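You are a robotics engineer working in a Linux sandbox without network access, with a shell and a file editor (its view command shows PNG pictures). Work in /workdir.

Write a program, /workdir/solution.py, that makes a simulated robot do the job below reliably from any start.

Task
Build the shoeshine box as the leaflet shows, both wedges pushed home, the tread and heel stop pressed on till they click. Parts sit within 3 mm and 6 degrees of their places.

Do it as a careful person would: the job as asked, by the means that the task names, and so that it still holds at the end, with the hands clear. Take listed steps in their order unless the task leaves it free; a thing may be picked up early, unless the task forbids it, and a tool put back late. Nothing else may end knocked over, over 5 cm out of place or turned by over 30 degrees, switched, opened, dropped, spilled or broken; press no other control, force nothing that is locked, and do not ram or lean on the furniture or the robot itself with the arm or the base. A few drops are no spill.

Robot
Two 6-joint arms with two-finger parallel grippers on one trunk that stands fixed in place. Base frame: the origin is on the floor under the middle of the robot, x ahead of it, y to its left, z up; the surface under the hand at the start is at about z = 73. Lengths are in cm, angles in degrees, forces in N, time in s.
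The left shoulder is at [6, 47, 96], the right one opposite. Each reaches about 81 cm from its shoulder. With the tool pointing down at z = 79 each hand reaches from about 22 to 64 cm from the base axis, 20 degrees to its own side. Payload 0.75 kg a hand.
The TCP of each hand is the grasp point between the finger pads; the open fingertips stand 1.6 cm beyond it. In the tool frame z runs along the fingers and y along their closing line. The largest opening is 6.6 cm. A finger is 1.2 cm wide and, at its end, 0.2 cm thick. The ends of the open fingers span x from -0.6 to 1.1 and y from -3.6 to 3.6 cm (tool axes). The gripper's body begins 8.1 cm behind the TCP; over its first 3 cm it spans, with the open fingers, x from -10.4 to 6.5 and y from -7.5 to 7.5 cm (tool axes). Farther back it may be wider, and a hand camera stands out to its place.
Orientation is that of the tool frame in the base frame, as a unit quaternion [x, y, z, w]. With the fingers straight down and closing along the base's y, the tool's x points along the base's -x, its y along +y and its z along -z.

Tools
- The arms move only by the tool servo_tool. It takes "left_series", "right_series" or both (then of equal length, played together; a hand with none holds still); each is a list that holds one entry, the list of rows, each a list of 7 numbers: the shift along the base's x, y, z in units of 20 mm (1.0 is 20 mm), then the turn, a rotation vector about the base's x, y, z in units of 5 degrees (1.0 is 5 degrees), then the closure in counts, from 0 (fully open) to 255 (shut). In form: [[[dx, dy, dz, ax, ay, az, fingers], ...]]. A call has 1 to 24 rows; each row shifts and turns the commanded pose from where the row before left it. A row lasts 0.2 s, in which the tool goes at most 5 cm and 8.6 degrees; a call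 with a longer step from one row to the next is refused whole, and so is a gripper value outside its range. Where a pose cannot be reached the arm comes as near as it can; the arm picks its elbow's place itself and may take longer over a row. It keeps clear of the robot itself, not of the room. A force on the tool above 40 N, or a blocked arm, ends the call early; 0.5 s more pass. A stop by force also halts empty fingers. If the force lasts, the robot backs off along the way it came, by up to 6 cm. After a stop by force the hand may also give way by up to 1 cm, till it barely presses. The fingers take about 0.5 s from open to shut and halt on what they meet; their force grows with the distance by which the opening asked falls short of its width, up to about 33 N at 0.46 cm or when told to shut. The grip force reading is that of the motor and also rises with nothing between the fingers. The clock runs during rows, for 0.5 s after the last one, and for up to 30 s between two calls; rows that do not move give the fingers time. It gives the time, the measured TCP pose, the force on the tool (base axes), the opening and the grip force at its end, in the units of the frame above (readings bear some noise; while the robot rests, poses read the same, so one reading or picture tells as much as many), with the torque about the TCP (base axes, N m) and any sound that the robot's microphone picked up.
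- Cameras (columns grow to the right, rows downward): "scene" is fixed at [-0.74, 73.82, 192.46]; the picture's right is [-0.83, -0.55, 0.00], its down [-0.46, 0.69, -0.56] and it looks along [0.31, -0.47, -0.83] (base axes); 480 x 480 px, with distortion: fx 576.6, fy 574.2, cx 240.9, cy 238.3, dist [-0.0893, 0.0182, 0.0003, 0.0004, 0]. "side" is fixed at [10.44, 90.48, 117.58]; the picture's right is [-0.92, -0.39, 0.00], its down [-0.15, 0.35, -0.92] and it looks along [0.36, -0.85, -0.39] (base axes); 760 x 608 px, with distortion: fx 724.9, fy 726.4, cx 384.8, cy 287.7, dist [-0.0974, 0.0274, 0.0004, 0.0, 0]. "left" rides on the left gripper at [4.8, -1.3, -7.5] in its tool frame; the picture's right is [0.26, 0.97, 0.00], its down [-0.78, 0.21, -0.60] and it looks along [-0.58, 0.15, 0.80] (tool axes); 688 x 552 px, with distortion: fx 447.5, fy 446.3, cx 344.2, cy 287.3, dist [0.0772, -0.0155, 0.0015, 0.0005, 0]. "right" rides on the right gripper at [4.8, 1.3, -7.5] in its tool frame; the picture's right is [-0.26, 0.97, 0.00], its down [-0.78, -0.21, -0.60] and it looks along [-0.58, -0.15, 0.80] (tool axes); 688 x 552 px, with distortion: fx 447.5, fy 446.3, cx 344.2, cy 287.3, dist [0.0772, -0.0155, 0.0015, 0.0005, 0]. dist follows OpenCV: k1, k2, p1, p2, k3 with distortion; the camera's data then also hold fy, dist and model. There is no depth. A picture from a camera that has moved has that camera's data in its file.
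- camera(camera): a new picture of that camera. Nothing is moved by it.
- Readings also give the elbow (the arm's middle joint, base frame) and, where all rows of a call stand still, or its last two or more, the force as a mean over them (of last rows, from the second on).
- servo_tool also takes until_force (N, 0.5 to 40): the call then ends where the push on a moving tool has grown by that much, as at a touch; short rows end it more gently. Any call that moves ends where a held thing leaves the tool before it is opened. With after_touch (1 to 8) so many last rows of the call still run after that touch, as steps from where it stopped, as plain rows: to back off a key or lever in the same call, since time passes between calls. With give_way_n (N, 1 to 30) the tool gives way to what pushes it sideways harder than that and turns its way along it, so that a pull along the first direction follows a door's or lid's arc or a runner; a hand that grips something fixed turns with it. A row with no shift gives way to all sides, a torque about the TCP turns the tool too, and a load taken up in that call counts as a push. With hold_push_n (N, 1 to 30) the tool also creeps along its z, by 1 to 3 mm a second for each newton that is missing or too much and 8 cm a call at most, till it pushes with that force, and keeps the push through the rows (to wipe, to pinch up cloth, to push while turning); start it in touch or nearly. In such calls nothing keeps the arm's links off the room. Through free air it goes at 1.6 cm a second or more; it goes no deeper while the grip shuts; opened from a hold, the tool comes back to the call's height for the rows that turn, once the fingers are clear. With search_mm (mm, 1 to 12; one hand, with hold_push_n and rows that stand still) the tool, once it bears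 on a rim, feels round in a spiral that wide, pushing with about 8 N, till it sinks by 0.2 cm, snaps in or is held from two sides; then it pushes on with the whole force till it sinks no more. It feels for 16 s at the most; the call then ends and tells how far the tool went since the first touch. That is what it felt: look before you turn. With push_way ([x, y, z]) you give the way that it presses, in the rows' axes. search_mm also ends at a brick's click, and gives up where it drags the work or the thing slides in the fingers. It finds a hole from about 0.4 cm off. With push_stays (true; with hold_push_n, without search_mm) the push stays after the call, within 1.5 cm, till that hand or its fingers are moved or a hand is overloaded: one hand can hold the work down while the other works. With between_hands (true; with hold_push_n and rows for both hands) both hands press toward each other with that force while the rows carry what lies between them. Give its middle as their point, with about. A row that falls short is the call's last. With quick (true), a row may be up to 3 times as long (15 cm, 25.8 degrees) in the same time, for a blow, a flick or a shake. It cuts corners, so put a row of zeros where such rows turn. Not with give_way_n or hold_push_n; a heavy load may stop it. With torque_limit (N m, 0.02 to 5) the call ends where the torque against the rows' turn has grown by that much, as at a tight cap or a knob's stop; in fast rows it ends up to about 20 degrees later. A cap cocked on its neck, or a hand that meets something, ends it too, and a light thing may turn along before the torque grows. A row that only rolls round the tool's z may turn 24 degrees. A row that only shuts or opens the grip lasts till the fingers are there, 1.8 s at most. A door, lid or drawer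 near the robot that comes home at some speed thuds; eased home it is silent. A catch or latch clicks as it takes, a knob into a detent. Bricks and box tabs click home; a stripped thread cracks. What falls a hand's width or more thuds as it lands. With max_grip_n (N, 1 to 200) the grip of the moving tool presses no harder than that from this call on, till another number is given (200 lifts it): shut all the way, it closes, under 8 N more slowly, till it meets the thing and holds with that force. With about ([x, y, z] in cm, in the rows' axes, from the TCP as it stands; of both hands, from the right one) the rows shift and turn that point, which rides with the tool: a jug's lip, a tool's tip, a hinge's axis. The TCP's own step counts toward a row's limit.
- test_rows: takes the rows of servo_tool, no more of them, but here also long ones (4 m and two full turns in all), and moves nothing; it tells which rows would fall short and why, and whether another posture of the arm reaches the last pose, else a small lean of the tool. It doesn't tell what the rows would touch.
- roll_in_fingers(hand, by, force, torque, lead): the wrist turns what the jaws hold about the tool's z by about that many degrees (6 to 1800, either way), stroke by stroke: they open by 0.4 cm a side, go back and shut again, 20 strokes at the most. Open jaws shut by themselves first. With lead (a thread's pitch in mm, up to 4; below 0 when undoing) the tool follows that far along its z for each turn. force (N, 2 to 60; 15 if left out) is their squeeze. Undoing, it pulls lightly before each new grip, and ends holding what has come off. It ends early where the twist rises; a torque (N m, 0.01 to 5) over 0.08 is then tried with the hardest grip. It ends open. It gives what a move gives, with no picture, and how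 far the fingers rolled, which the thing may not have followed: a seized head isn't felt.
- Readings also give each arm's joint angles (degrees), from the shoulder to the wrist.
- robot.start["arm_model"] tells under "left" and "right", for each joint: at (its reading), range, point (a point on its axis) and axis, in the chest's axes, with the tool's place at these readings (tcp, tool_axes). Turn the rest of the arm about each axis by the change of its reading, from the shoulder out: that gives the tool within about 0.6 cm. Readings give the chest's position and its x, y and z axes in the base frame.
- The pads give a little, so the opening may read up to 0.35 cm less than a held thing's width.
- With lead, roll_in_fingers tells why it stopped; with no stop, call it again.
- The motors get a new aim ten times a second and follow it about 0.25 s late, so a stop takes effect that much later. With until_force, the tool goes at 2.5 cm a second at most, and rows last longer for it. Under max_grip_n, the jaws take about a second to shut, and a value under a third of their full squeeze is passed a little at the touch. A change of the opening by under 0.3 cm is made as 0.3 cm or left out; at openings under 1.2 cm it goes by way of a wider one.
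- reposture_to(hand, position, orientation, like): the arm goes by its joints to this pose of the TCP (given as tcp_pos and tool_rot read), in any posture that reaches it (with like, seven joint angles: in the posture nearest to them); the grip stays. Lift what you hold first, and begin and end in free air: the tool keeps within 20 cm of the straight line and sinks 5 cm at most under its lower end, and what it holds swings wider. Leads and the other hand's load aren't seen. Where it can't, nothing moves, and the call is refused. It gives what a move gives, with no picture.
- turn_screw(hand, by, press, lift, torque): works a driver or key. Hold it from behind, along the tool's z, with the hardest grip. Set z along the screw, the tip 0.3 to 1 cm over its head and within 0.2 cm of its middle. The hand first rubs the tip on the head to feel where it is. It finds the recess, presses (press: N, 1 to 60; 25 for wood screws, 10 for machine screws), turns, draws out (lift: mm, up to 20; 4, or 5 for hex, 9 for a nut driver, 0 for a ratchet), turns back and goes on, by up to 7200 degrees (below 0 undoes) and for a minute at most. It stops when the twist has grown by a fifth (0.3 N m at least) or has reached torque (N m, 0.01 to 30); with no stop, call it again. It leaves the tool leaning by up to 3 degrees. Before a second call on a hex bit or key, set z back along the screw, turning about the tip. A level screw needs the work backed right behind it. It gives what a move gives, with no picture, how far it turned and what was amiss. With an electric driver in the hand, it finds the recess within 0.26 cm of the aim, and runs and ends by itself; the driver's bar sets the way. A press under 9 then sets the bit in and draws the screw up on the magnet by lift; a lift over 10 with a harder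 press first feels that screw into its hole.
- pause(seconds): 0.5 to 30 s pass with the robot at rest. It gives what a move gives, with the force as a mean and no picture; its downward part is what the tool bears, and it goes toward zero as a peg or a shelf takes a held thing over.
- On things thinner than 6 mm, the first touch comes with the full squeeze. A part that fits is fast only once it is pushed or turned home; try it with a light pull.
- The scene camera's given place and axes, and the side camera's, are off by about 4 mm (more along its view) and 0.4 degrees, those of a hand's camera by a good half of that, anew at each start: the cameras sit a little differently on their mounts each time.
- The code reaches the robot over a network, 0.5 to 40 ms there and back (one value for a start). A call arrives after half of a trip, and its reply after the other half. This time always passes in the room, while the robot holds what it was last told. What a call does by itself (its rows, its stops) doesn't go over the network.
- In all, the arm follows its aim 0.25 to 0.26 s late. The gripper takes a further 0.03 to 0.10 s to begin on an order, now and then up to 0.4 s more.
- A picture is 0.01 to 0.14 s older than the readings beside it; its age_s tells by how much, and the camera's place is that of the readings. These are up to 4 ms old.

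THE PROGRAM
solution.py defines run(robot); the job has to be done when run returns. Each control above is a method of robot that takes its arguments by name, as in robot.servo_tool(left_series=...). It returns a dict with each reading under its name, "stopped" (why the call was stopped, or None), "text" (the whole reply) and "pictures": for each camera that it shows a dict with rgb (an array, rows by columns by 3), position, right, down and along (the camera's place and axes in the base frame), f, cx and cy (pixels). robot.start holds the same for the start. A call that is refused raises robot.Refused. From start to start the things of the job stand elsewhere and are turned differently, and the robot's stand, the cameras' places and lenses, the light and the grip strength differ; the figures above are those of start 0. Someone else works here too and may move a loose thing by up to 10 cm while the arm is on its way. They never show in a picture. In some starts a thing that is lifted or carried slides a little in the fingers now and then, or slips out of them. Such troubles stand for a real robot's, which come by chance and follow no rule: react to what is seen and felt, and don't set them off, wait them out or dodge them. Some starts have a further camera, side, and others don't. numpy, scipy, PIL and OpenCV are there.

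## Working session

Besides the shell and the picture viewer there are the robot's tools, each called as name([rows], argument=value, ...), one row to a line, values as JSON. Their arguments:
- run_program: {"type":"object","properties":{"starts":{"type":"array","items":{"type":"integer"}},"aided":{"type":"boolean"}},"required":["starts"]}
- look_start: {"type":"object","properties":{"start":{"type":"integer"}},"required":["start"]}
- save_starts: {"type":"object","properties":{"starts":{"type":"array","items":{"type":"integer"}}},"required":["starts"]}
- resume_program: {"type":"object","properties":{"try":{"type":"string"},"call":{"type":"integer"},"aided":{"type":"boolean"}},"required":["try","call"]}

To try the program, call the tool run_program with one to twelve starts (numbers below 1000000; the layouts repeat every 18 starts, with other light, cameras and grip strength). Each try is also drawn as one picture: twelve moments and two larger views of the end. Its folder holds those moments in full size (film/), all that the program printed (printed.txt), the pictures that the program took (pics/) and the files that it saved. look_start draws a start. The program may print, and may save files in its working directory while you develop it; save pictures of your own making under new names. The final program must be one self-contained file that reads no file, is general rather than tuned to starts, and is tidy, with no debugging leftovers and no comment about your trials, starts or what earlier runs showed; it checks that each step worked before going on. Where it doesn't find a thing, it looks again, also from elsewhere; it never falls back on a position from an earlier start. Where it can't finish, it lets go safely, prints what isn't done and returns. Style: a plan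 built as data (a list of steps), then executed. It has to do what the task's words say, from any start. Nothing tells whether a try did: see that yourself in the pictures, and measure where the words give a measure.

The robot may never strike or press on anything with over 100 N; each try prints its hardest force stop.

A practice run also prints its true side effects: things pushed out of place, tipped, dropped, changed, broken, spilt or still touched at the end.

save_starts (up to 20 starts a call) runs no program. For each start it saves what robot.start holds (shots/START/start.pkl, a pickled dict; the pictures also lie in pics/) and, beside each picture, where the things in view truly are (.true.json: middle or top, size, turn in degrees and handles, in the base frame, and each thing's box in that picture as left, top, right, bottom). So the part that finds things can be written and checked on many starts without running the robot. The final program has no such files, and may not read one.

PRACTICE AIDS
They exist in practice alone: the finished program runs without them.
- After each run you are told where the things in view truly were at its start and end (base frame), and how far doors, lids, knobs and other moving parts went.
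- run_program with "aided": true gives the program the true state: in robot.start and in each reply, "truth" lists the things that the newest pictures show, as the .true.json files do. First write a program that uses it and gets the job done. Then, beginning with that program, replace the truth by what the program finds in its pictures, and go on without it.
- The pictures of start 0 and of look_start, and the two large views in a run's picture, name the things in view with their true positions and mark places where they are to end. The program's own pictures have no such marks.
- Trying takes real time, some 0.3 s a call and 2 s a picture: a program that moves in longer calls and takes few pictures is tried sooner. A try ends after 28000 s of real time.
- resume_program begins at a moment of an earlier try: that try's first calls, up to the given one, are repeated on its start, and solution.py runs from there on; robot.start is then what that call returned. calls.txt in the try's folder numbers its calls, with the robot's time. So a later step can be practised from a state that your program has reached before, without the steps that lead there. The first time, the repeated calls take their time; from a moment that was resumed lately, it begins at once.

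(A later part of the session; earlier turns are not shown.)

```bash
cd /workdir; ls; ls src dev runs; wc -l src/*.py dev/*.py
```

```text
dev
pics
runs
shots
solution.py
src
start0
dev:
__pycache__
kin.py
lab.py
sfm.py
sheet.py
views.py

runs:
002_start0
003_start0
003_start17
004_start17
005_start17
006_start0
006_start17
007_start0
007_start1
007_start2
007_start3
007_start4
007_start5
007_start6
007_start7
007_start8
008_start10
008_start11
008_start12
008_start13
008_start14
008_start15
008_start16
008_start17
008_start9

src:
00_geometry.py
10_parts.py
15_body.py
20_vision.py
  155 src/00_geometry.py
  170 src/10_parts.py
   68 src/15_body.py
  312 src/20_vision.py
  101 dev/kin.py
   46 dev/lab.py
   39 dev/sfm.py
   20 dev/sheet.py
   19 dev/views.py
  930 total
```

```bash
cd /workdir; cat src/00_geometry.py src/10_parts.py
```

```text
"""Builds the shoeshine box of the leaflet with two arms and their hand cameras.

Lengths are in cm and angles in degrees, poses are 4 x 4 matrices in the base frame.
"""
import itertools
from dataclasses import dataclass, field

import cv2
import numpy as np
from scipy.optimize import least_squares
from scipy.spatial import ConvexHull
from scipy.spatial.transform import Rotation

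# ---------------------------------------------------------------- geometry

X, Y, Z = np.eye(3)
TABLE = 73.0


class Trouble(Exception):
    """A step did not come out as it should."""


def unit(v):
    v = np.asarray(v, float)
    return v / np.maximum(np.linalg.norm(v, axis=-1, keepdims=True), 1e-12)


def turn(axis, angle):
    """Rotation matrices about one axis, for any array of angles."""
    a = np.radians(np.asarray(angle, float))[..., None, None]
    k = np.cross(np.eye(3), axis)
    return np.eye(3) + np.sin(a) * k + (1 - np.cos(a)) * (k @ k)


def spin(vector):
    return turn(unit(vector), np.linalg.norm(vector))


def spin_of(rotation):
    return Rotation.from_matrix(rotation).as_rotvec(degrees=True)


def frame(rotation=np.eye(3), place=(0, 0, 0)):
    rotation, place = np.asarray(rotation, float), np.asarray(place, float)
    pose = np.zeros(np.broadcast_shapes(rotation.shape[:-2], place.shape[:-1]) + (4, 4))
    pose[..., :3, :3], pose[..., :3, 3], pose[..., 3, 3] = rotation, place, 1
    return pose


def at(x=0.0, y=0.0, z=0.0, yaw=0.0):
    return frame(turn(Z, yaw), np.stack(np.broadcast_arrays(x, y, z), -1))


def inverse(pose):
    back = np.swapaxes(pose[..., :3, :3], -1, -2)
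    return frame(back, -(back @ pose[..., :3, 3:])[..., 0])


def carry(pose, points):
    return np.asarray(points, float) @ np.swapaxes(pose[..., :3, :3], -1, -2) + (
        pose[:3, 3] if pose.ndim == 2 else pose[..., None, :3, 3])


def shifted(pose, shift):
    return frame(place=shift) @ pose


def nudged(pose, twist):
    """The pose after a shift (first three) and a turn about its own origin (last three), in base axes."""
    return frame(spin(twist[3:]) @ pose[:3, :3], pose[:3, 3] + twist[:3])


def twist_to(start, end):
    return np.r_[end[:3, 3] - start[:3, 3], spin_of(end[:3, :3] @ start[:3, :3].T)]


def apart(start, end):
    twist = twist_to(start, end)
    return np.linalg.norm(twist[:3]), np.linalg.norm(twist[3:])


def between(start, end, step=1.0, angle=3.0):
    """Poses along the straight way from start (left out) to end."""
    twist, (far, turned) = twist_to(start, end), apart(start, end)
    count = int(max(far / step, turned / angle)) + 1
    return np.array([nudged(start, twist * k / count) for k in range(1, count + 1)])


def heading(pose):
    return np.degrees(np.arctan2(pose[1, 0], pose[0, 0]))


def wrapped(angle, period=360):
    return (angle + period / 2) % period - period / 2


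# ---------------------------------------------------------------- kinematics

SIDES = {"left": -1, "right": 1}
UPPER_ARM, FOREARM, HAND, CRANK = 30.585, 30.0, 19.972, 11.228
JOINT_LOW = np.array([-170, -100, 16, -170, -100, -170])
JOINT_HIGH = np.array([170, 66, 160, 170, 121, 170])
FLANGE = turn(Y, 90)


def shoulder(side):
    return np.array([6.0, -47.0 * SIDES[side], 96.0])


def chain(side, q):
    """Tool pose, and a point on and the direction of each joint's axis."""
    s, q = SIDES[side], np.asarray(q, float)
    waist = turn(Z, s * q[..., 0])
    elbow = shoulder(side) + (waist @ turn(Y, q[..., 1] + CRANK))[..., 2] * UPPER_ARM
    fore = waist @ turn(Y, q[..., 1] + q[..., 2] - 90)
    wrist = elbow + fore[..., 0] * FOREARM
    bent = fore @ turn(X, s * q[..., 3]) @ turn(Y, q[..., 4])
    tool = frame(bent @ turn(X, s * q[..., 5]) @ FLANGE, wrist + bent[..., 0] * HAND)
    base = np.broadcast_to(shoulder(side), elbow.shape)
    axes = [s * waist[..., 2], waist[..., 1], waist[..., 1], s * fore[..., 0], bent[..., 1], s * bent[..., 0]]
    return tool, np.stack([base, base, elbow, wrist, wrist, wrist], -2), np.stack(axes, -2)


def forward(side, q):
    return chain(side, q)[0]


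def solve(side, tool):
    """Joint angles for tool poses, elbow up and wrist bent down; NaN where the arm is too short."""
    s = SIDES[side]
    wrist = tool[..., :3, 3] - HAND * tool[..., :3, 2] - shoulder(side)
    cosine = ((wrist ** 2).sum(-1) - UPPER_ARM ** 2 - FOREARM ** 2) / (2 * UPPER_ARM * FOREARM)
    bend = np.arccos(np.where(np.abs(cosine) <= 1, cosine, np.nan))
    lean = (np.arctan2(np.hypot(wrist[..., 0], wrist[..., 1]), wrist[..., 2])
            - np.arctan2(FOREARM * np.sin(bend), UPPER_ARM + FOREARM * cosine))
    swing = np.arctan2(wrist[..., 1], wrist[..., 0])
    fore = turn(Z, np.degrees(swing)) @ turn(Y, np.degrees(lean + bend) - 90)
    m = np.swapaxes(fore, -1, -2) @ tool[..., :3, :3] @ FLANGE.T
    angles = [s * swing, lean, bend, s * np.arctan2(m[..., 1, 0], -m[..., 2, 0]),
              np.arccos(np.clip(m[..., 0, 0], -1, 1)), s * np.arctan2(m[..., 0, 1], m[..., 0, 2])]
    return np.degrees(np.stack(angles, -1)) + [0, -CRANK, CRANK, 0, 0, 0]


def joint_twists(side, q, point):
    """How a point that rides with the tool shifts and turns for one degree of each joint (6 x 6)."""
    _, pivots, axes = chain(side, q)
    return np.vstack([np.radians(np.cross(axes, point - pivots)).T, axes.T])


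def camera_mount(side):
    s = SIDES[side]
    along = unit([-0.58, -0.155 * s, 0.80])
    right = unit(np.cross([-0.78, -0.21 * s, -0.60], along))
    return frame(np.c_[right, np.cross(along, right), along], [4.8, 1.3 * s, -7.5])


# ---------------------------------------------------------------- the kit

UPRIGHT = frame(turn(X, 90))
GRAIN, HALO = 0.1, 4.0


class Prism:
    """Outlines (the first with the solid inside, the others holes) drawn out along z, with an optional round edge."""

    def __init__(self, loops, low, high, pose=frame(), radius=0.0, spacing=0.35):
        loops = [np.asarray(loop, float) for loop in loops]
        turning = [cv2.contourArea(loop.astype(np.float32), True) > 0 for loop in loops]
        self.loops = [loop if (k == 0) == turning[k] else loop[::-1] for k, loop in enumerate(loops)]
        self.low, self.high, self.pose, self.radius, self.spacing = low, high, pose, radius, spacing
        self.starts = np.vstack(self.loops)
        self.ends = np.vstack([np.roll(loop, -1, 0) for loop in self.loops])
        self.box = np.array([np.r_[loops[0].min(0), low], np.r_[loops[0].max(0), high]])
        self.corner = self.box[0, :2] - HALO
        solid = np.zeros(((np.ptp(self.box, axis=0)[1::-1] + 2 * HALO) / GRAIN).astype(int), np.uint8)
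        cv2.fillPoly(solid, [np.round((loop - self.corner) / GRAIN * 16).astype(np.int32) for loop in loops], 1, shift=4)
        outside, inside = (cv2.distanceTransform(m, cv2.DIST_L2, 5) for m in (1 - solid, solid))
        self.field = (outside - np.maximum(inside - 1, 0)) * GRAIN

    def edges(self):
        """Rows of point, direction, the two faces' normals, length, radius, and whether the edge is sharp."""
        rows = []

        def add(start, end, first, second, sharp):
            length = np.linalg.norm(end - start)
            count = max(1, round(length / self.spacing))
            rows.extend(np.r_[start + (end - start) * (k + 0.5) / count, unit(end - start), first, second,
                              length / count, self.radius, sharp and not self.radius] for k in range(count))

        for loop in self.loops:
            steps = np.roll(loop, -1, 0) - loop
            normals = unit(np.c_[steps[:, 1], -steps[:, 0], np.zeros(len(loop))])
            for point, step, normal, before in zip(loop, steps, normals, np.roll(normals, 1, 0)):
                add(np.r_[point, self.high], np.r_[point + step, self.high], normal, Z, True)
                add(np.r_[point, self.low], np.r_[point + step, self.low], normal, -Z, True)
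                add(np.r_[point, self.low], np.r_[point, self.high], normal, before, normal @ before < 0.8)
        rows = np.array(rows)
        rows[:, :12] = (rows[:, :12].reshape(-1, 3) @ self.pose[:3, :3].T).reshape(-1, 12)
        rows[:, :3] += self.pose[:3, 3]
        return rows

    def distance(self, points):
        """Signed distance of points given in the frame of the part."""
        p = carry(inverse(self.pose), points)
        cell = np.round((p[:, :2] - self.corner) / GRAIN).astype(int)
        kept = np.clip(cell, 0, np.array(self.field.shape[::-1]) - 1)
        flat = self.field[kept[:, 1], kept[:, 0]] + np.abs(cell - kept).max(1) * GRAIN
        tall = np.maximum(self.low - p[:, 2], p[:, 2] - self.high)
        outside = np.hypot(np.maximum(flat, 0), np.maximum(tall, 0))
        return outside + np.minimum(np.maximum(flat, tall), 0) - self.radius

    def hides(self, eye, points):
        """Which of the points the prism hides from the eye, all in the frame of the part."""
        back = inverse(self.pose)
        eye = carry(back, eye)
        rays = carry(back, points) - eye + 1e-9
        walls = np.sort((self.box[None] - eye) / rays[:, None], 1)
        enter, leave = np.maximum(walls[:, 0].max(1), 0), np.minimum(walls[:, 1].min(1), 1)
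        hidden = enter < leave
        ray = rays[hidden, :2]
        a, b = self.starts - eye[:2], self.ends - eye[:2]
        side_a, side_b = (ray[:, :1] * c[:, 1] - ray[:, 1:] * c[:, 0] for c in (a, b))
        crossing = (side_a > 0) != (side_b > 0)
        where = (a[:, 0] * b[:, 1] - a[:, 1] * b[:, 0]) / np.where(crossing, side_b - side_a, 1)
        before = (crossing & (where < enter[hidden, None] + 1e-9)).sum(1)
        within = (crossing & (where < leave[hidden, None])).sum(1) - before
        hidden[hidden] = (before % 2 == 1) | (within > 0)
        return hidden


def oblong(length, width, x=0.0, y=0.0):
    return np.array([(1, -1), (1, 1), (-1, 1), (-1, -1)]) * (length / 2, width / 2) + (x, y)


def disc(diameter, x=0.0, y=0.0, sides=16):
    a = np.arange(sides) * 2 * np.pi / sides
    return np.c_[np.cos(a), np.sin(a)] * diameter / (1 + np.cos(np.pi / sides)) + (x, y)


def mirrored(half, axis=0):
    half = np.array(half, float)
    return np.vstack([half, half[::-1] * ((-1, 1), (1, -1))[axis]])


def notch(x, width, mouth, depth, lead=0.15):
    """A notch in an outline that runs toward +x along its lower edge, or toward -x along its upper edge."""
    s = np.sign(depth)
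    w, c = s * width / 2, s * lead
    return [(x - w - c, mouth), (x - w, mouth + c), (x - w, mouth + depth),
            (x + w, mouth + depth), (x + w, mouth + c), (x + w + c, mouth)]


def board(half, thickness, holes=()):
    return [Prism([mirrored(half), *holes], -thickness / 2, thickness / 2, UPRIGHT)]


def peg(diameter, low, high, x=0.0):
    return Prism([disc(diameter - 0.2, x)], low + 0.1, high - 0.1, radius=0.1, spacing=0.15)


class Kind:
    """A sort of thing: its shape as it sits in the box, its colour, and the turns that leave it the same."""

    def __init__(self, name, prisms, colour=None, turns=(0, 180), count=1):
        self.name, self.prisms, self.colour, self.count = name, prisms, colour, count
        self.twins = [at(yaw=a) for a in turns]
        self.edges = np.vstack([prism.edges() for prism in prisms])
        points = self.edges[:, :3] + unit(self.edges[:, 6:9] + self.edges[:, 9:12]) * self.edges[:, 13:14]
        self.skin = points[np.unique(np.round(points / 0.6), axis=0, return_index=True)[1]]
        self.hull = points[ConvexHull(points).vertices]
        self.middle = (points.min(0) + points.max(0)) / 2
        self.reach = np.linalg.norm(points - self.middle, axis=1).max()

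    def distance(self, points):
        return np.min([prism.distance(points) for prism in self.prisms], 0)


SOLE = [(-9.2, 0.95), (-8.9, 1.55), (-8.5, 2.0), (-8, 2.3), (-7, 2.53), (-6, 2.6), (-5, 2.6), (-4, 2.53), (-3, 2.35),
        (-2, 2.1), (-1, 2.0), (0, 2.05), (1, 2.2), (2, 2.45), (3, 2.7), (4, 2.85), (5, 2.9), (6, 2.8), (7, 2.5),
        (8, 1.95), (9.2, 0.9)]
TREAD_END = [(1.9, -2.2), (2.5, -2.04), (2.94, -1.6), (3.1, -1.0), (3.1, 1.0), (2.94, 1.6), (2.5, 2.04), (1.9, 2.2)]

FLOOR = Kind("floor", [Prism([oblong(28, 16), oblong(1.32, 7.15, 11.5), oblong(1.32, 7.15, -11.5)], 0, 1.7)], "brown")
END = Kind("end board", board(
    [(3.35, -1.2), (3.5, -1.05), (3.5, 0), (8, 0), (8, 6.85), *notch(6.2, 1.0, 6.85, -3.5, 0.2), (4.75, 6.85),
     (2.75, 13.4), (1.5, 13.4), (1.5, 17.4), (1.2, 17.7)], 1.2, [oblong(1.1, 1.3, 0, 15.4)]), "tan", count=2)
SIDE = Kind("side board", board(
    [*notch(11.5, 1.32, 0, 3.5), (14, 0), (14, 7), *notch(3.8, 1.0, 7, -3.5)], 0.9), "red", count=2)
DIVIDER = Kind("divider", board([*notch(6.2, 1.0, 0, 3.5), (8, 0), (8, 7)], 0.9), "tan", count=2)
BRIDGE = Kind("bridge", [Prism(
    [mirrored([(15.7, -2.75), (16.5, -1.95), (16.5, 1.95), (15.7, 2.75)]), oblong(1.4, 3.15, 11.5),
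     oblong(1.4, 3.15, -11.5), disc(1.32, 5), disc(1.32, -5)], 0, 1.4)], "brown")
WEDGE = Kind("wedge", [Prism(
    [[(-2.8, 0), (2.8, 0), (2.8, 0.6), (2.65, 0.77), (-2.8, 1.55)]], -0.5, 0.5, UPRIGHT, spacing=0.15)],
    "red", (0,), 2)
PILLAR = Kind("pillar", [
    peg(1.2, -1.0, 4.6), Prism([disc(2.4, sides=24)], 0.5, 3.1, spacing=0.2),
    Prism([disc(3.0, sides=32)], 0, 0.5), Prism([disc(3.0, sides=32)], 3.1, 3.6)], "tan", range(0, 360, 15), 2)
FOOTREST = Kind("footrest", [Prism(
    [mirrored(SOLE, 1), disc(1.27, 5), disc(1.27, -5), disc(0.55, 2.8), disc(0.55, 7.2),
     disc(0.55, -7.6, 1.3), disc(0.55, -7.6, -1.3)], 0, 1.2)], "grey", (0,))
TREAD = Kind("tread", [Prism([mirrored(TREAD_END)], 0, 0.7, spacing=0.2),
                       peg(0.5, -0.8, 0.2, 2.2), peg(0.5, -0.8, 0.2, -2.2)], "black")
HEEL = Kind("heel stop", [Prism([oblong(3.6, 1.0)], 0.2, 1.2, radius=0.2, spacing=0.15),
                          peg(0.5, -0.8, 0.2, 1.3), peg(0.5, -0.8, 0.2, -1.3)], "brass")
RACK = Kind("rack", [Prism([oblong(16, 31)], 0, 0.8)])
TRAY = Kind("fittings board", [Prism([oblong(20, 17), disc(1.32, -5.7, 5.2), disc(1.32, 2.3, 5.2)], 0, 1.4),
                               Prism([oblong(3, 3, -4.2, -4.5)], 1.4, 2.4), Prism([oblong(2.2, 2.2, 6, -4.5)], 1.4, 2.4)],
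            turns=(0,))
PLATFORM = Kind("platform", [Prism([oblong(14, 120, 11.2)], 78.3, 83.3, spacing=20)])


@dataclass(eq=False)
class Thing:
    kind: Kind
    pose: np.ndarray
    seat: np.ndarray = field(default=None, repr=False)

    @property
    def middle(self):
        return carry(self.pose, self.kind.middle)

    def distance(self, points):
        return self.kind.distance(carry(inverse(self.pose), points))
```

```bash
cd /workdir; cat src/15_body.py src/20_vision.py; cat dev/lab.py
```

```text
# ---------------------------------------------------------------- the robot's own shape

FINGER_LEVELS = np.array([(1.6, -0.35, 0.8, 0.0, 0.2), (-3.9, -2.35, 2.8, 0.5, 2.7),
                          (-4.6, -2.5, 2.95, 0.6, 2.9), (-7.0, -1.7, 2.1, 1.0, 2.9)])


def finger_points(heights, grown=0.0):
    """Corners of one finger's cross sections, with y counted outward from its pad."""
    rows = [[np.interp(-z, -FINGER_LEVELS[:, 0], column) for column in FINGER_LEVELS.T] for z in heights]
    return np.array([(x, y, z + grown) for z, x0, x1, y0, y1 in rows
                     for x in (x0 - grown, (x0 + x1) / 2, x1 + grown) for y in (y0 - grown / 2, y1 + grown)])


FINGER_SKIN = finger_points([1.6, 1.1, 0.5, -0.2, -1.0, -1.9, -2.9, -3.9, -4.6, -5.8])
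FINGER_SHADE = np.unique(ConvexHull(finger_points(FINGER_LEVELS[:, 0], 0.2)).equations.round(4), axis=0)
HAND_BALLS = np.array(
    [(x, y, -8.3, 1.5) for x in (-2.1, -0.5, 1.2) for y in np.linspace(-6.4, 6.4, 7)]
    + [(3.6, 1.3, -8.5, 1.1), (5.5, 1.3, -8.0, 1.5), (-0.6, 0, -11.6, 3.0), (-0.3, 0, -15.5, 3.4), (0, 0, -20, 3.8),
       (-4.5, 0, -12.2, 2.0), (-7.6, 0, -12.2, 2.9), (-9.6, 0, -11.2, 2.9)])


def hand_balls(side, opening):
    """Balls (x, y, z, radius) in the tool frame that stand for the fingers and the hand."""
    finger = np.c_[FINGER_SKIN + Y * opening / 2, np.zeros(len(FINGER_SKIN))]
    return np.vstack([finger, finger * (1, -1, 1, 1), HAND_BALLS * (1, SIDES[side], 1, 1)])


def link_balls(side, q):
    """Balls (x, y, z, radius) in the base frame that stand for the upper arm and the forearm."""
    pivots = chain(side, q)[1]
    steps = np.linspace(0.15, 1, 6)[:, None]
    spans = [pivots[..., k, None, :] * (1 - steps) + pivots[..., k + 1, None, :] * steps for k in (1, 2)]
    centres = np.concatenate(spans, -2)
    return np.concatenate([centres, np.full(centres.shape[:-1] + (1,), 4.0)], -1)


@dataclass
class Posture:
    """An arm as it truly stands."""
    side: str
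    q: np.ndarray
    opening: float

    def balls(self):
        hand = HAND_BALLS * (1, SIDES[self.side], 1, 1)
        return np.vstack([np.c_[carry(forward(self.side, self.q), hand[:, :3]), hand[:, 3]],
                          link_balls(self.side, self.q)])

    def hides(self, eye, points, own):
        hidden = np.zeros(len(points), bool)
        back = inverse(forward(self.side, self.q))
        for s in (1, -1):
            start, ends = (carry(back, p) * (1, s, 1) - Y * self.opening / 2 for p in (eye, points))
            here, there = (p @ FINGER_SHADE[:, :3].T + FINGER_SHADE[:, 3] for p in (start, ends))
            outer = here > 0
            with np.errstate(divide="ignore", invalid="ignore"):
                enter = np.where(there[:, outer] < 0, here[outer] / (here - there)[:, outer], 2).max(1)
                leave = np.where(there[:, ~outer] > 0, here[~outer] / (here - there)[:, ~outer], 1).min(1)
            hidden |= enter < leave
        if not own:
            balls, rays = self.balls(), points - eye
            length = np.linalg.norm(rays, axis=1, keepdims=True)
            along = rays / length @ (balls[:, :3] - eye).T
            off = ((balls[:, :3] - eye) ** 2).sum(1) - along ** 2
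            hidden |= ((off < (balls[:, 3] + 0.4) ** 2) & (along > 0) & (along < length)).any(1)
        return hidden


# ---------------------------------------------------------------- pictures

CALIBRATION_SPREAD = np.array([3.0] * 6 + [0.2] * 3 + [0.3] * 3)
VIEW_SPREAD = np.array([0.03] * 3 + [0.08] * 3)
STAND = Thing(PLATFORM, frame())


class View:
    """One picture of a hand camera, with the joint readings and openings of both arms."""

    def __init__(self, side, picture, readings, calibration):
        self.side, self.readings, self.rgb = side, readings, picture["rgb"]
        self.matrix = np.array([[picture["f"], 0, picture["cx"]], [0, picture["fy"], picture["cy"]], [0, 0, 1]])
        self.dist = np.array(picture["dist"], float)
        axes = Rotation.from_matrix(np.c_[picture["right"], picture["down"], picture["along"]]).as_matrix()
        self.mount = inverse(forward(side, readings[side][0])) @ frame(axes, picture["position"])
        self.calibrate(calibration)

    def calibrate(self, calibration):
        self.arms = {side: Posture(side, q + calibration[side][:6], opening)
                     for side, (q, opening) in self.readings.items()}
        fault = calibration[self.side]
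        self.pose = forward(self.side, self.arms[self.side].q) @ self.mount @ frame(spin(fault[9:]), fault[6:9])

    @property
    def eye(self):
        return self.pose[:3, 3]

    def levers(self):
        """How the camera shifts and turns with the twelve numbers of its arm's calibration."""
        return np.c_[joint_twists(self.side, self.arms[self.side].q, self.eye), np.kron(np.eye(2), self.pose[:3, :3])]

    def project(self, points):
        """Pixels, and whether they lie in the picture."""
        p = carry(inverse(self.pose), points)
        x, y = (np.clip(p[..., k] / np.maximum(p[..., 2], 0.1), -1.3, 1.3) for k in (0, 1))
        k1, k2, p1, p2, k3 = self.dist
        r = x * x + y * y
        gain = 1 + r * (k1 + r * (k2 + r * k3))
        u = self.matrix[0, 0] * (x * gain + 2 * p1 * x * y + p2 * (r + 2 * x * x)) + self.matrix[0, 2]
        v = self.matrix[1, 1] * (y * gain + p1 * (r + 2 * y * y) + 2 * p2 * x * y) + self.matrix[1, 2]
        rows, columns = self.rgb.shape[:2]
        return np.stack([u, v], -1), (p[..., 2] > 2) & (u > 3) & (u < columns - 4) & (v > 3) & (v < rows - 4)

    def rays(self, pixels):
        flat = cv2.undistortPoints(np.array(pixels, float)[:, None], self.matrix, self.dist)[:, 0]
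        return np.c_[flat, np.ones(len(flat))]

    def shows(self, points, things=()):
        """Which points are in the picture and hidden neither by the robot nor by the things."""
        shown = self.project(points)[1]
        for side, arm in self.arms.items():
            shown[shown] = ~arm.hides(self.eye, points[shown], side == self.side)
        for thing in [STAND, *things]:
            rays, centre = points[shown] - self.eye, thing.middle - self.eye
            near = shown.copy()
            near[shown] = np.linalg.norm(np.cross(unit(rays), centre), axis=1) < thing.kind.reach
            back = inverse(thing.pose)
            for prism in thing.kind.prisms if near.any() else ():
                shown[near] &= ~prism.hides(carry(back, self.eye), carry(back, points[near]))
        return shown

    def open_pixels(self):
        """A mask of the picture that leaves out the robot."""
        rows, columns = self.rgb.shape[:2]
        grid = np.stack(np.meshgrid(np.arange(4, columns, 8), np.arange(4, rows, 8)), -1)
        points = carry(self.pose, self.rays(grid.reshape(-1, 2)) * 200)
        hidden = STAND.kind.prisms[0].hides(self.eye, points)
        for side, arm in self.arms.items():
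            hidden |= arm.hides(self.eye, points, side == self.side)
        hidden = cv2.dilate(hidden.reshape(grid.shape[:2]).astype(np.uint8), np.ones((3, 3)))
        return cv2.resize(1 - hidden, (columns, rows), interpolation=cv2.INTER_NEAREST)


def sample(image, pixels):
    pixels = np.asarray(pixels, np.float32)
    flat = pixels.reshape(-1, pixels.shape[-2], 2)
    values = cv2.remap(image, flat, None, cv2.INTER_LINEAR, borderMode=cv2.BORDER_REPLICATE)
    return values.reshape(pixels.shape[:-1] + image.shape[2:])


def calibrate_by_texture(views):
    """Joint offsets and camera mounts of both arms that make the rays to matched spots meet."""
    finder, spots = cv2.SIFT_create(1200, contrastThreshold=0.008, edgeThreshold=8), []
    for view in views:
        grey = cv2.GaussianBlur(cv2.cvtColor(view.rgb, cv2.COLOR_RGB2GRAY), (0, 0), 0.8)
        keys, marks = finder.detectAndCompute(grey, view.open_pixels())
        rays = view.rays([np.array(key.pt) - 0.25 for key in keys])
        ways = rays @ view.pose[:3, :3].T
        ground = view.eye + ways * ((TABLE - view.eye[2]) / np.minimum(ways[:, 2:], -0.05))
        spots.append((rays, np.sqrt(marks / marks.sum(1, keepdims=True)), ground))
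    pairs = []
    for i, j in itertools.combinations(range(len(views)), 2):
        (rays_i, marks_i, ground_i), (rays_j, marks_j, ground_j) = spots[i], spots[j]
        if np.linalg.norm(np.median(ground_i, 0) - np.median(ground_j, 0)) > 40:
            continue
        alike = marks_i @ marks_j.T
        own, best = np.arange(len(alike)), alike.argmax(1)
        first, mutual = alike[own, best], alike.argmax(0)[best] == own
        alike[own, best] = 0
        good = mutual & (1 - first < 0.6 * (1 - alike.max(1))) & (np.linalg.norm(ground_i - ground_j[best], axis=1) < 18)
        pairs += [np.r_[i, j, rays_i[k], rays_j[best[k]]] for k in own[good][np.argsort(-first[good])][:60]]
    if len(pairs) < 100:
        raise Trouble("the pictures have too little in common")
    pairs = np.array(pairs)
    first, second = pairs[:, :2].T.astype(int)

    def misses(x, scale):
        calibration = dict(zip(SIDES, x.reshape(2, 12) * CALIBRATION_SPREAD))
        for view in views:
            view.calibrate(calibration)
        poses = np.array([view.pose for view in views])
        a, b = (np.einsum("nij,nj->ni", poses[k, :3, :3], pairs[:, c:c + 3]) for k, c in ((first, 2), (second, 5)))
        base = poses[second, :3, 3] - poses[first, :3, 3]
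        across_a, across_b = np.cross(base, b), np.cross(base, a)
        miss = views[0].matrix[0, 0] * (a * across_a).sum(1) / np.sqrt((across_a ** 2 + across_b ** 2).sum(1))
        return np.r_[0.5 * np.sign(miss) * np.sqrt(np.log1p((miss / scale) ** 2)), x]

    x = np.zeros(24)
    for scale in (12, 3, 1):
        x = least_squares(misses, x, args=(scale,), max_nfev=7).x
    misses(x, 1)
    return dict(zip(SIDES, x.reshape(2, 12) * CALIBRATION_SPREAD))


# ---------------------------------------------------------------- fitting shapes to edges

PEAKS = 4


def spread(pose=frame(), shift=(0.1, 0.1, 0.1), tilt=(0.5, 0.5, 0.5)):
    """A matrix that maps six unit errors to a twist, with the given sizes along the axes of a pose."""
    return np.kron(np.eye(2), pose[:3, :3]) * np.r_[shift, tilt]


def lying(shift, yaw, lift=0.05, tilt=0.2):
    return spread(frame(), (shift, shift, lift), (tilt, tilt, yaw))


@dataclass(eq=False)
class Group:
    """Things that are fitted as one rigid body. The fit fills in how well the pictures bear them out."""
    things: list
    spread: np.ndarray
    pivot: np.ndarray = None
    support: float = 0.0
    seen: float = 0.0


def outline(view, thing, things, most):
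    """Points of the thing's edges that the view shows, their directions, and their weights."""
    rows = thing.kind.edges
    eye = carry(inverse(thing.pose), view.eye)
    sight = unit(eye - rows[:, :3])
    facing = np.stack([(rows[:, k:k + 3] * sight).sum(1) for k in (6, 9)])
    rim = (facing[0] > 0) != (facing[1] > 0)
    kept = rim | ((rows[:, 14] > 0) & (facing.min(0) > 0.1))
    rows, sight, rim = rows[kept], sight[kept], rim[kept]
    outward, across = unit(rows[:, 6:9] + rows[:, 9:12]), np.cross(rows[:, 3:6], sight)
    across_unit = unit(across) * np.sign((across * outward).sum(1, keepdims=True))
    points = carry(thing.pose, rows[:, :3] + across_unit * rows[:, 13:14])
    pixels = rows[:, 12] * np.linalg.norm(across, axis=1) * view.matrix[0, 0] / np.linalg.norm(points - view.eye, axis=1)
    probes = points + 0.04 * outward @ thing.pose[:3, :3].T
    shown = np.flatnonzero(view.shows(probes, things) & (probes[:, 2] > TABLE - 0.1))
    stride = len(shown) // most + 1
    shown = shown[::stride]
    weight = np.minimum(pixels[shown] * stride / 4, 1) * np.where(rim[shown], 1, 0.5)
    return points[shown], rows[shown, 3:6] @ thing.pose[:3, :3].T, weight


def edge_peaks(image, pixels, normals, width):
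    """Offsets along each normal of the strongest edges that run across it, and their strengths from 0 to 1."""
    steps = np.arange(-width - 1, width + 1.1, 0.5)
    tangents = normals[:, ::-1] * (1, -1)
    line = pixels[:, None] + steps[:, None] * normals[:, None]
    left, middle, right = (sample(image, line + k * tangents[:, None]) for k in (-1.2, 0, 1.2))
    profile = (left + middle + right) / 3
    across = ((profile[:, 2:] - profile[:, :-2]) ** 2).sum(-1)
    along = ((left - right)[:, 1:-1] ** 2).sum(-1) / 2.4 ** 2
    slope = np.sqrt(across)
    before, here, after = slope[:, :-2], slope[:, 1:-1], slope[:, 2:]
    clean = np.maximum(across - 5 * along - 3, 0)[:, 1:-1] ** 0.5
    strength = np.where((here > before) & (here >= after), clean / (clean + 5), 0)
    offset = steps[2:-2] + 0.25 * (after - before) / np.maximum(2 * here - before - after, 1e-6)
    order = np.argsort(-strength, 1)[:, :PEAKS]
    strength = np.take_along_axis(strength, order, 1)
    return np.where(strength > 0, np.take_along_axis(offset, order, 1), 99), strength


class Evidence:
    """For edge points of the groups in all views: where edges lie near them, and how the unknowns move them."""

    def __init__(self, views, groups, things, view_spreads, width, most):
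        columns = 6 * (len(groups) + len(views))
        parts = []
        for v, view in enumerate(views):
            found = [(g, *outline(view, thing, things, most)) for g, group in enumerate(groups) for thing in group.things]
            owner = np.concatenate([np.full(len(f[1]), f[0]) for f in found])
            points, ways, weight = (np.concatenate([f[k] for f in found]) for k in (1, 2, 3))
            if len(points) == 0:
                continue
            pixels = view.project(points)[0]
            flow = np.stack([view.project(points + 0.01 * axis)[0] - pixels for axis in (X, Y, Z)], -1) * 100
            normals = unit(np.einsum("nij,nj->ni", flow, ways))[:, ::-1] * (1, -1)
            pull = np.einsum("ni,nij->nj", normals, flow)
            pivots = np.array([group.pivot for group in groups])[owner]
            of_group, of_view = (np.c_[pull, np.radians(np.cross(points - p, pull))] for p in (pivots, view.eye))
            of_group = np.einsum("ni,nij->nj", of_group, np.array([group.spread for group in groups])[owner])
            image = cv2.GaussianBlur(view.rgb.astype(np.float32), (0, 0), 0.6)
            parts.append((owner, np.full(len(owner), len(groups) + v), of_group, -of_view @ view_spreads[v], weight,
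                          *edge_peaks(image, pixels, normals, width)))
        if not parts:
            parts = [(np.zeros(0, int),) * 2 + (np.zeros((0, 6)),) * 2 + (np.zeros(0),) + (np.zeros((0, PEAKS)),) * 2]
        self.group, self.view, self.of_group, self.of_view, self.weight, self.offset, self.strength = (
            np.concatenate(column) for column in zip(*parts))
        self.columns = columns

    def moved(self, x):
        return (self.of_group * x[self.group]).sum(1) + (self.of_view * x[self.view]).sum(1)

    def match(self, moved, blur, rows=slice(None)):
        """For each point, the miss to the edge that suits it best, and how well that one suits."""
        miss = self.offset[rows] - moved[..., None]
        suits = self.strength[rows] / (1 + (miss / blur) ** 2) ** 2
        best = suits.argmax(-1)[..., None]
        return np.take_along_axis(miss, best, -1)[..., 0], np.take_along_axis(suits, best, -1)[..., 0]

    def search(self, x, block, blur, random):
        """Tries many values for the six unknowns of one group or view, polishes the best and keeps the winner."""
        rows = np.flatnonzero((self.group == block) | (self.view == block))
        rows = rows[::len(rows) // 400 + 1]
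        if len(rows) < 8:
            return
        lever = np.where(self.group[rows, None] == block, self.of_group[rows], self.of_view[rows]).astype(np.float32)
        rest, weight = self.moved(x)[rows] - lever @ x[block], self.weight[rows]
        loose = np.linalg.norm(lever, axis=0) > 0.7 * np.sqrt(len(rows))
        if not loose.any():
            return

        def scores(tries, width):
            return self.match(rest + tries @ lever.T, width, rows)[1] @ weight - 0.01 * weight.sum() * (tries ** 2).sum(1)

        tries = np.vstack([x[block], np.where(loose, random.normal(0, 1.1, (60 * loose.sum() ** 2, 6)), x[block])])
        tries = np.vstack([tries[:1], tries[np.argsort(-scores(tries, 2 * blur))[:12]]])
        for width in blur * np.array([2, 2, 1.5, 1.5, 1, 1]):
            miss, suits = self.match(rest + tries @ lever.T, width, rows)
            weighted = (suits * weight / width ** 2)[..., None] * lever
            normal = np.swapaxes(weighted, 1, 2) @ lever + np.eye(6)
            tries = tries + np.linalg.solve(normal, (np.einsum("tni,tn->ti", weighted, miss) - tries)[..., None])[..., 0]
        x[block] = tries[scores(tries, blur).argmax()]

    def normal_equations(self, x, blur):
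        miss, suits = self.match(self.moved(x), blur)
        weight = suits * self.weight / blur ** 2 / 2
        normal, right = np.zeros((self.columns, self.columns)), np.zeros(self.columns)
        pair = self.group * self.columns + self.view
        for key in np.unique(pair):
            rows = pair == key
            index = np.r_[6 * (key // self.columns) + np.arange(6), 6 * (key % self.columns) + np.arange(6)]
            lever = np.c_[self.of_group[rows], self.of_view[rows]]
            normal[np.ix_(index, index)] += (lever.T * weight[rows]) @ lever
            right[index] += (lever.T * weight[rows]) @ miss[rows]
        return normal, right


def fit(views, groups, things, width=12, view_spread=1.0, calibration=None, most=200):
    """Moves the groups, and a little the cameras, till the things' edges lie on edges in the pictures.

    With a calibration, that one is refined as well.
    """
    random, count = np.random.default_rng(0), len(groups)
    view_spreads = [np.diag(VIEW_SPREAD * s) for s in np.broadcast_to(view_spread, len(views))]
    for group in groups:
        if group.pivot is None:
            group.pivot = np.mean([thing.middle for thing in group.things], 0)
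    prior = np.eye(6 * (count + len(views)))
    if calibration:
        levers = np.zeros((len(prior), 24))
        for v, view in enumerate(views):
            first = 12 * list(SIDES).index(view.side)
            levers[6 * (count + v):6 * (count + v + 1), first:first + 12] = np.linalg.solve(
                view_spreads[v], view.levers() * CALIBRATION_SPREAD / 3)
        prior = np.linalg.inv(prior + levers @ levers.T)
    total = np.zeros((count + len(views), 6))
    for reach, blurs in ((width, (2.5, 2, 1.5, 1.2, 1)), (4, (1.2, 1, 0.8, 0.8, 0.8))):
        evidence = Evidence(views, groups, things, view_spreads, reach, most)
        x = np.zeros_like(total)
        for block in [*range(len(x)), *range(count)] if reach > 4 else ():
            evidence.search(x, block, 1.2, random)
        for blur in blurs:
            normal, right = evidence.normal_equations(x, blur)
            x += np.linalg.solve(normal + prior, right - prior @ (total + x).ravel()).reshape(-1, 6)
        total += x
        for group, step in zip(groups, x):
            twist = group.spread @ step
            motion = nudged(frame(place=group.pivot), twist) @ frame(place=-group.pivot)
            group.pivot = group.pivot + twist[:3]
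            for thing in group.things:
                thing.pose = motion @ thing.pose
        for view, scale, step in zip(views, view_spreads, x[count:]):
            view.pose = nudged(view.pose, scale @ step)
    miss, suits = evidence.match(evidence.moved(x), 1.5)
    for g, group in enumerate(groups):
        weight = evidence.weight * (evidence.group == g)
        group.seen = weight.sum()
        group.support = weight @ np.minimum(suits * 1.5, 1) / max(group.seen, 1)
    if calibration:
        for side, change in zip(SIDES, (levers.T @ prior @ total.ravel()).reshape(2, 12)):
            calibration[side] = calibration[side] + change * CALIBRATION_SPREAD / 3
    return evidence, x
import glob, pickle, time, sys
_src=''.join(open(f).read() for f in sorted(glob.glob('/workdir/src/*.py')))
open('/tmp/_all.py','w').write(_src); exec(compile(_src,'/tmp/_all.py','exec'))
np.set_printoptions(precision=2,suppress=True,linewidth=170); cv2.setNumThreads(1)
def readlog(path):
    out=[]
    with open(path,'rb') as f:
        while True:
            try: out.append(pickle.load(f))
            except (EOFError,pickle.UnpicklingError): return out
def srun(s): return f"{'007' if s<9 else '008'}_start{s}"
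def readq(r,h):
    q=solve(h,frame(Rotation.from_quat(r[h+'_tool_rot']).as_matrix(),r[h+'_tcp_pos']))
    return np.array(r[h+'_joint angles'])[[0,1,3,4,5,6]] if np.isnan(q).any() else q
ZERO={h:np.zeros(12) for h in SIDES}
def load(run,cal=ZERO):
    L=readlog(f'/workdir/runs/{run}/log.pkl'); V=[]; last=L[0][2]; truth={}
    for n,kw,r in L:
        if 'left_tcp_pos' in r: last=r
        for t in r.get('truth',[]): truth.setdefault((t['name'],tuple(np.round(np.array(t['centre'])/1.0))),t)
        for c,p in r['pictures'].items():
            if c in SIDES and n!='start':
                p=dict(p,rgb=cv2.imdecode(p['rgb'],1)[...,::-1].copy()); V.append(View(c,p,{h:(readq(last,h),last[h+'_opening']) for h in SIDES},cal))
    return V,list(truth.values())
NAMES={'box floor':FLOOR,'red side board':SIDE,'divider':DIVIDER,'end board':END,'bridge board':BRIDGE,'red wedge':WEDGE,'pillar':PILLAR,'footrest':FOOTREST,'brass heel stop':HEEL,'rubber tread':TREAD,'board stand':RACK,'fittings board':TRAY}
def true_things(truth):
    out=[]
    for t in truth:
        k=NAMES.get(t['name'])
        if k is None: continue
        R=turn(Z,t['yaw'])@(turn(X,t['tilt']) if k is HEEL else np.eye(3)); p=np.array(t['centre'])-R@k.middle
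        if k in(RACK,TRAY): p=np.r_[t['centre'][:2],73]
        th=Thing(k,frame(R,p)); th.truth=t; out.append(th)
    return out
def overlay(v,things,scale=1,others=None,gamma=1):
    im=cv2.resize((255*(v.rgb[...,::-1]/255)**gamma).astype(np.uint8),None,fx=scale,fy=scale,interpolation=cv2.INTER_CUBIC)
    for t in things:
        P=outline(v,t,others or things,2000)[0]
        for u in v.project(P)[0]: cv2.circle(im,tuple(int(round(a)) for a in (u+.5)*scale-.5),0 if scale<2 else 1,(0,255,0) if t.kind.colour!='grey' else (255,0,255),-1)
    return im
def sheet(ims,cols,scale=1,path='/tmp/a.png'):
    H=max(i.shape[0] for i in ims); W=max(i.shape[1] for i in ims)
    ims=[cv2.copyMakeBorder(i,0,H-i.shape[0],0,W-i.shape[1],0) for i in ims]
    if scale!=1: ims=[cv2.resize(i,None,fx=scale,fy=scale,interpolation=cv2.INTER_AREA if scale<1 else cv2.INTER_CUBIC) for i in ims]
    while len(ims)%cols: ims.append(ims[0]*0)
    cv2.imwrite(path,np.vstack([np.hstack(ims[k:k+cols]) for k in range(0,len(ims),cols)]))
```

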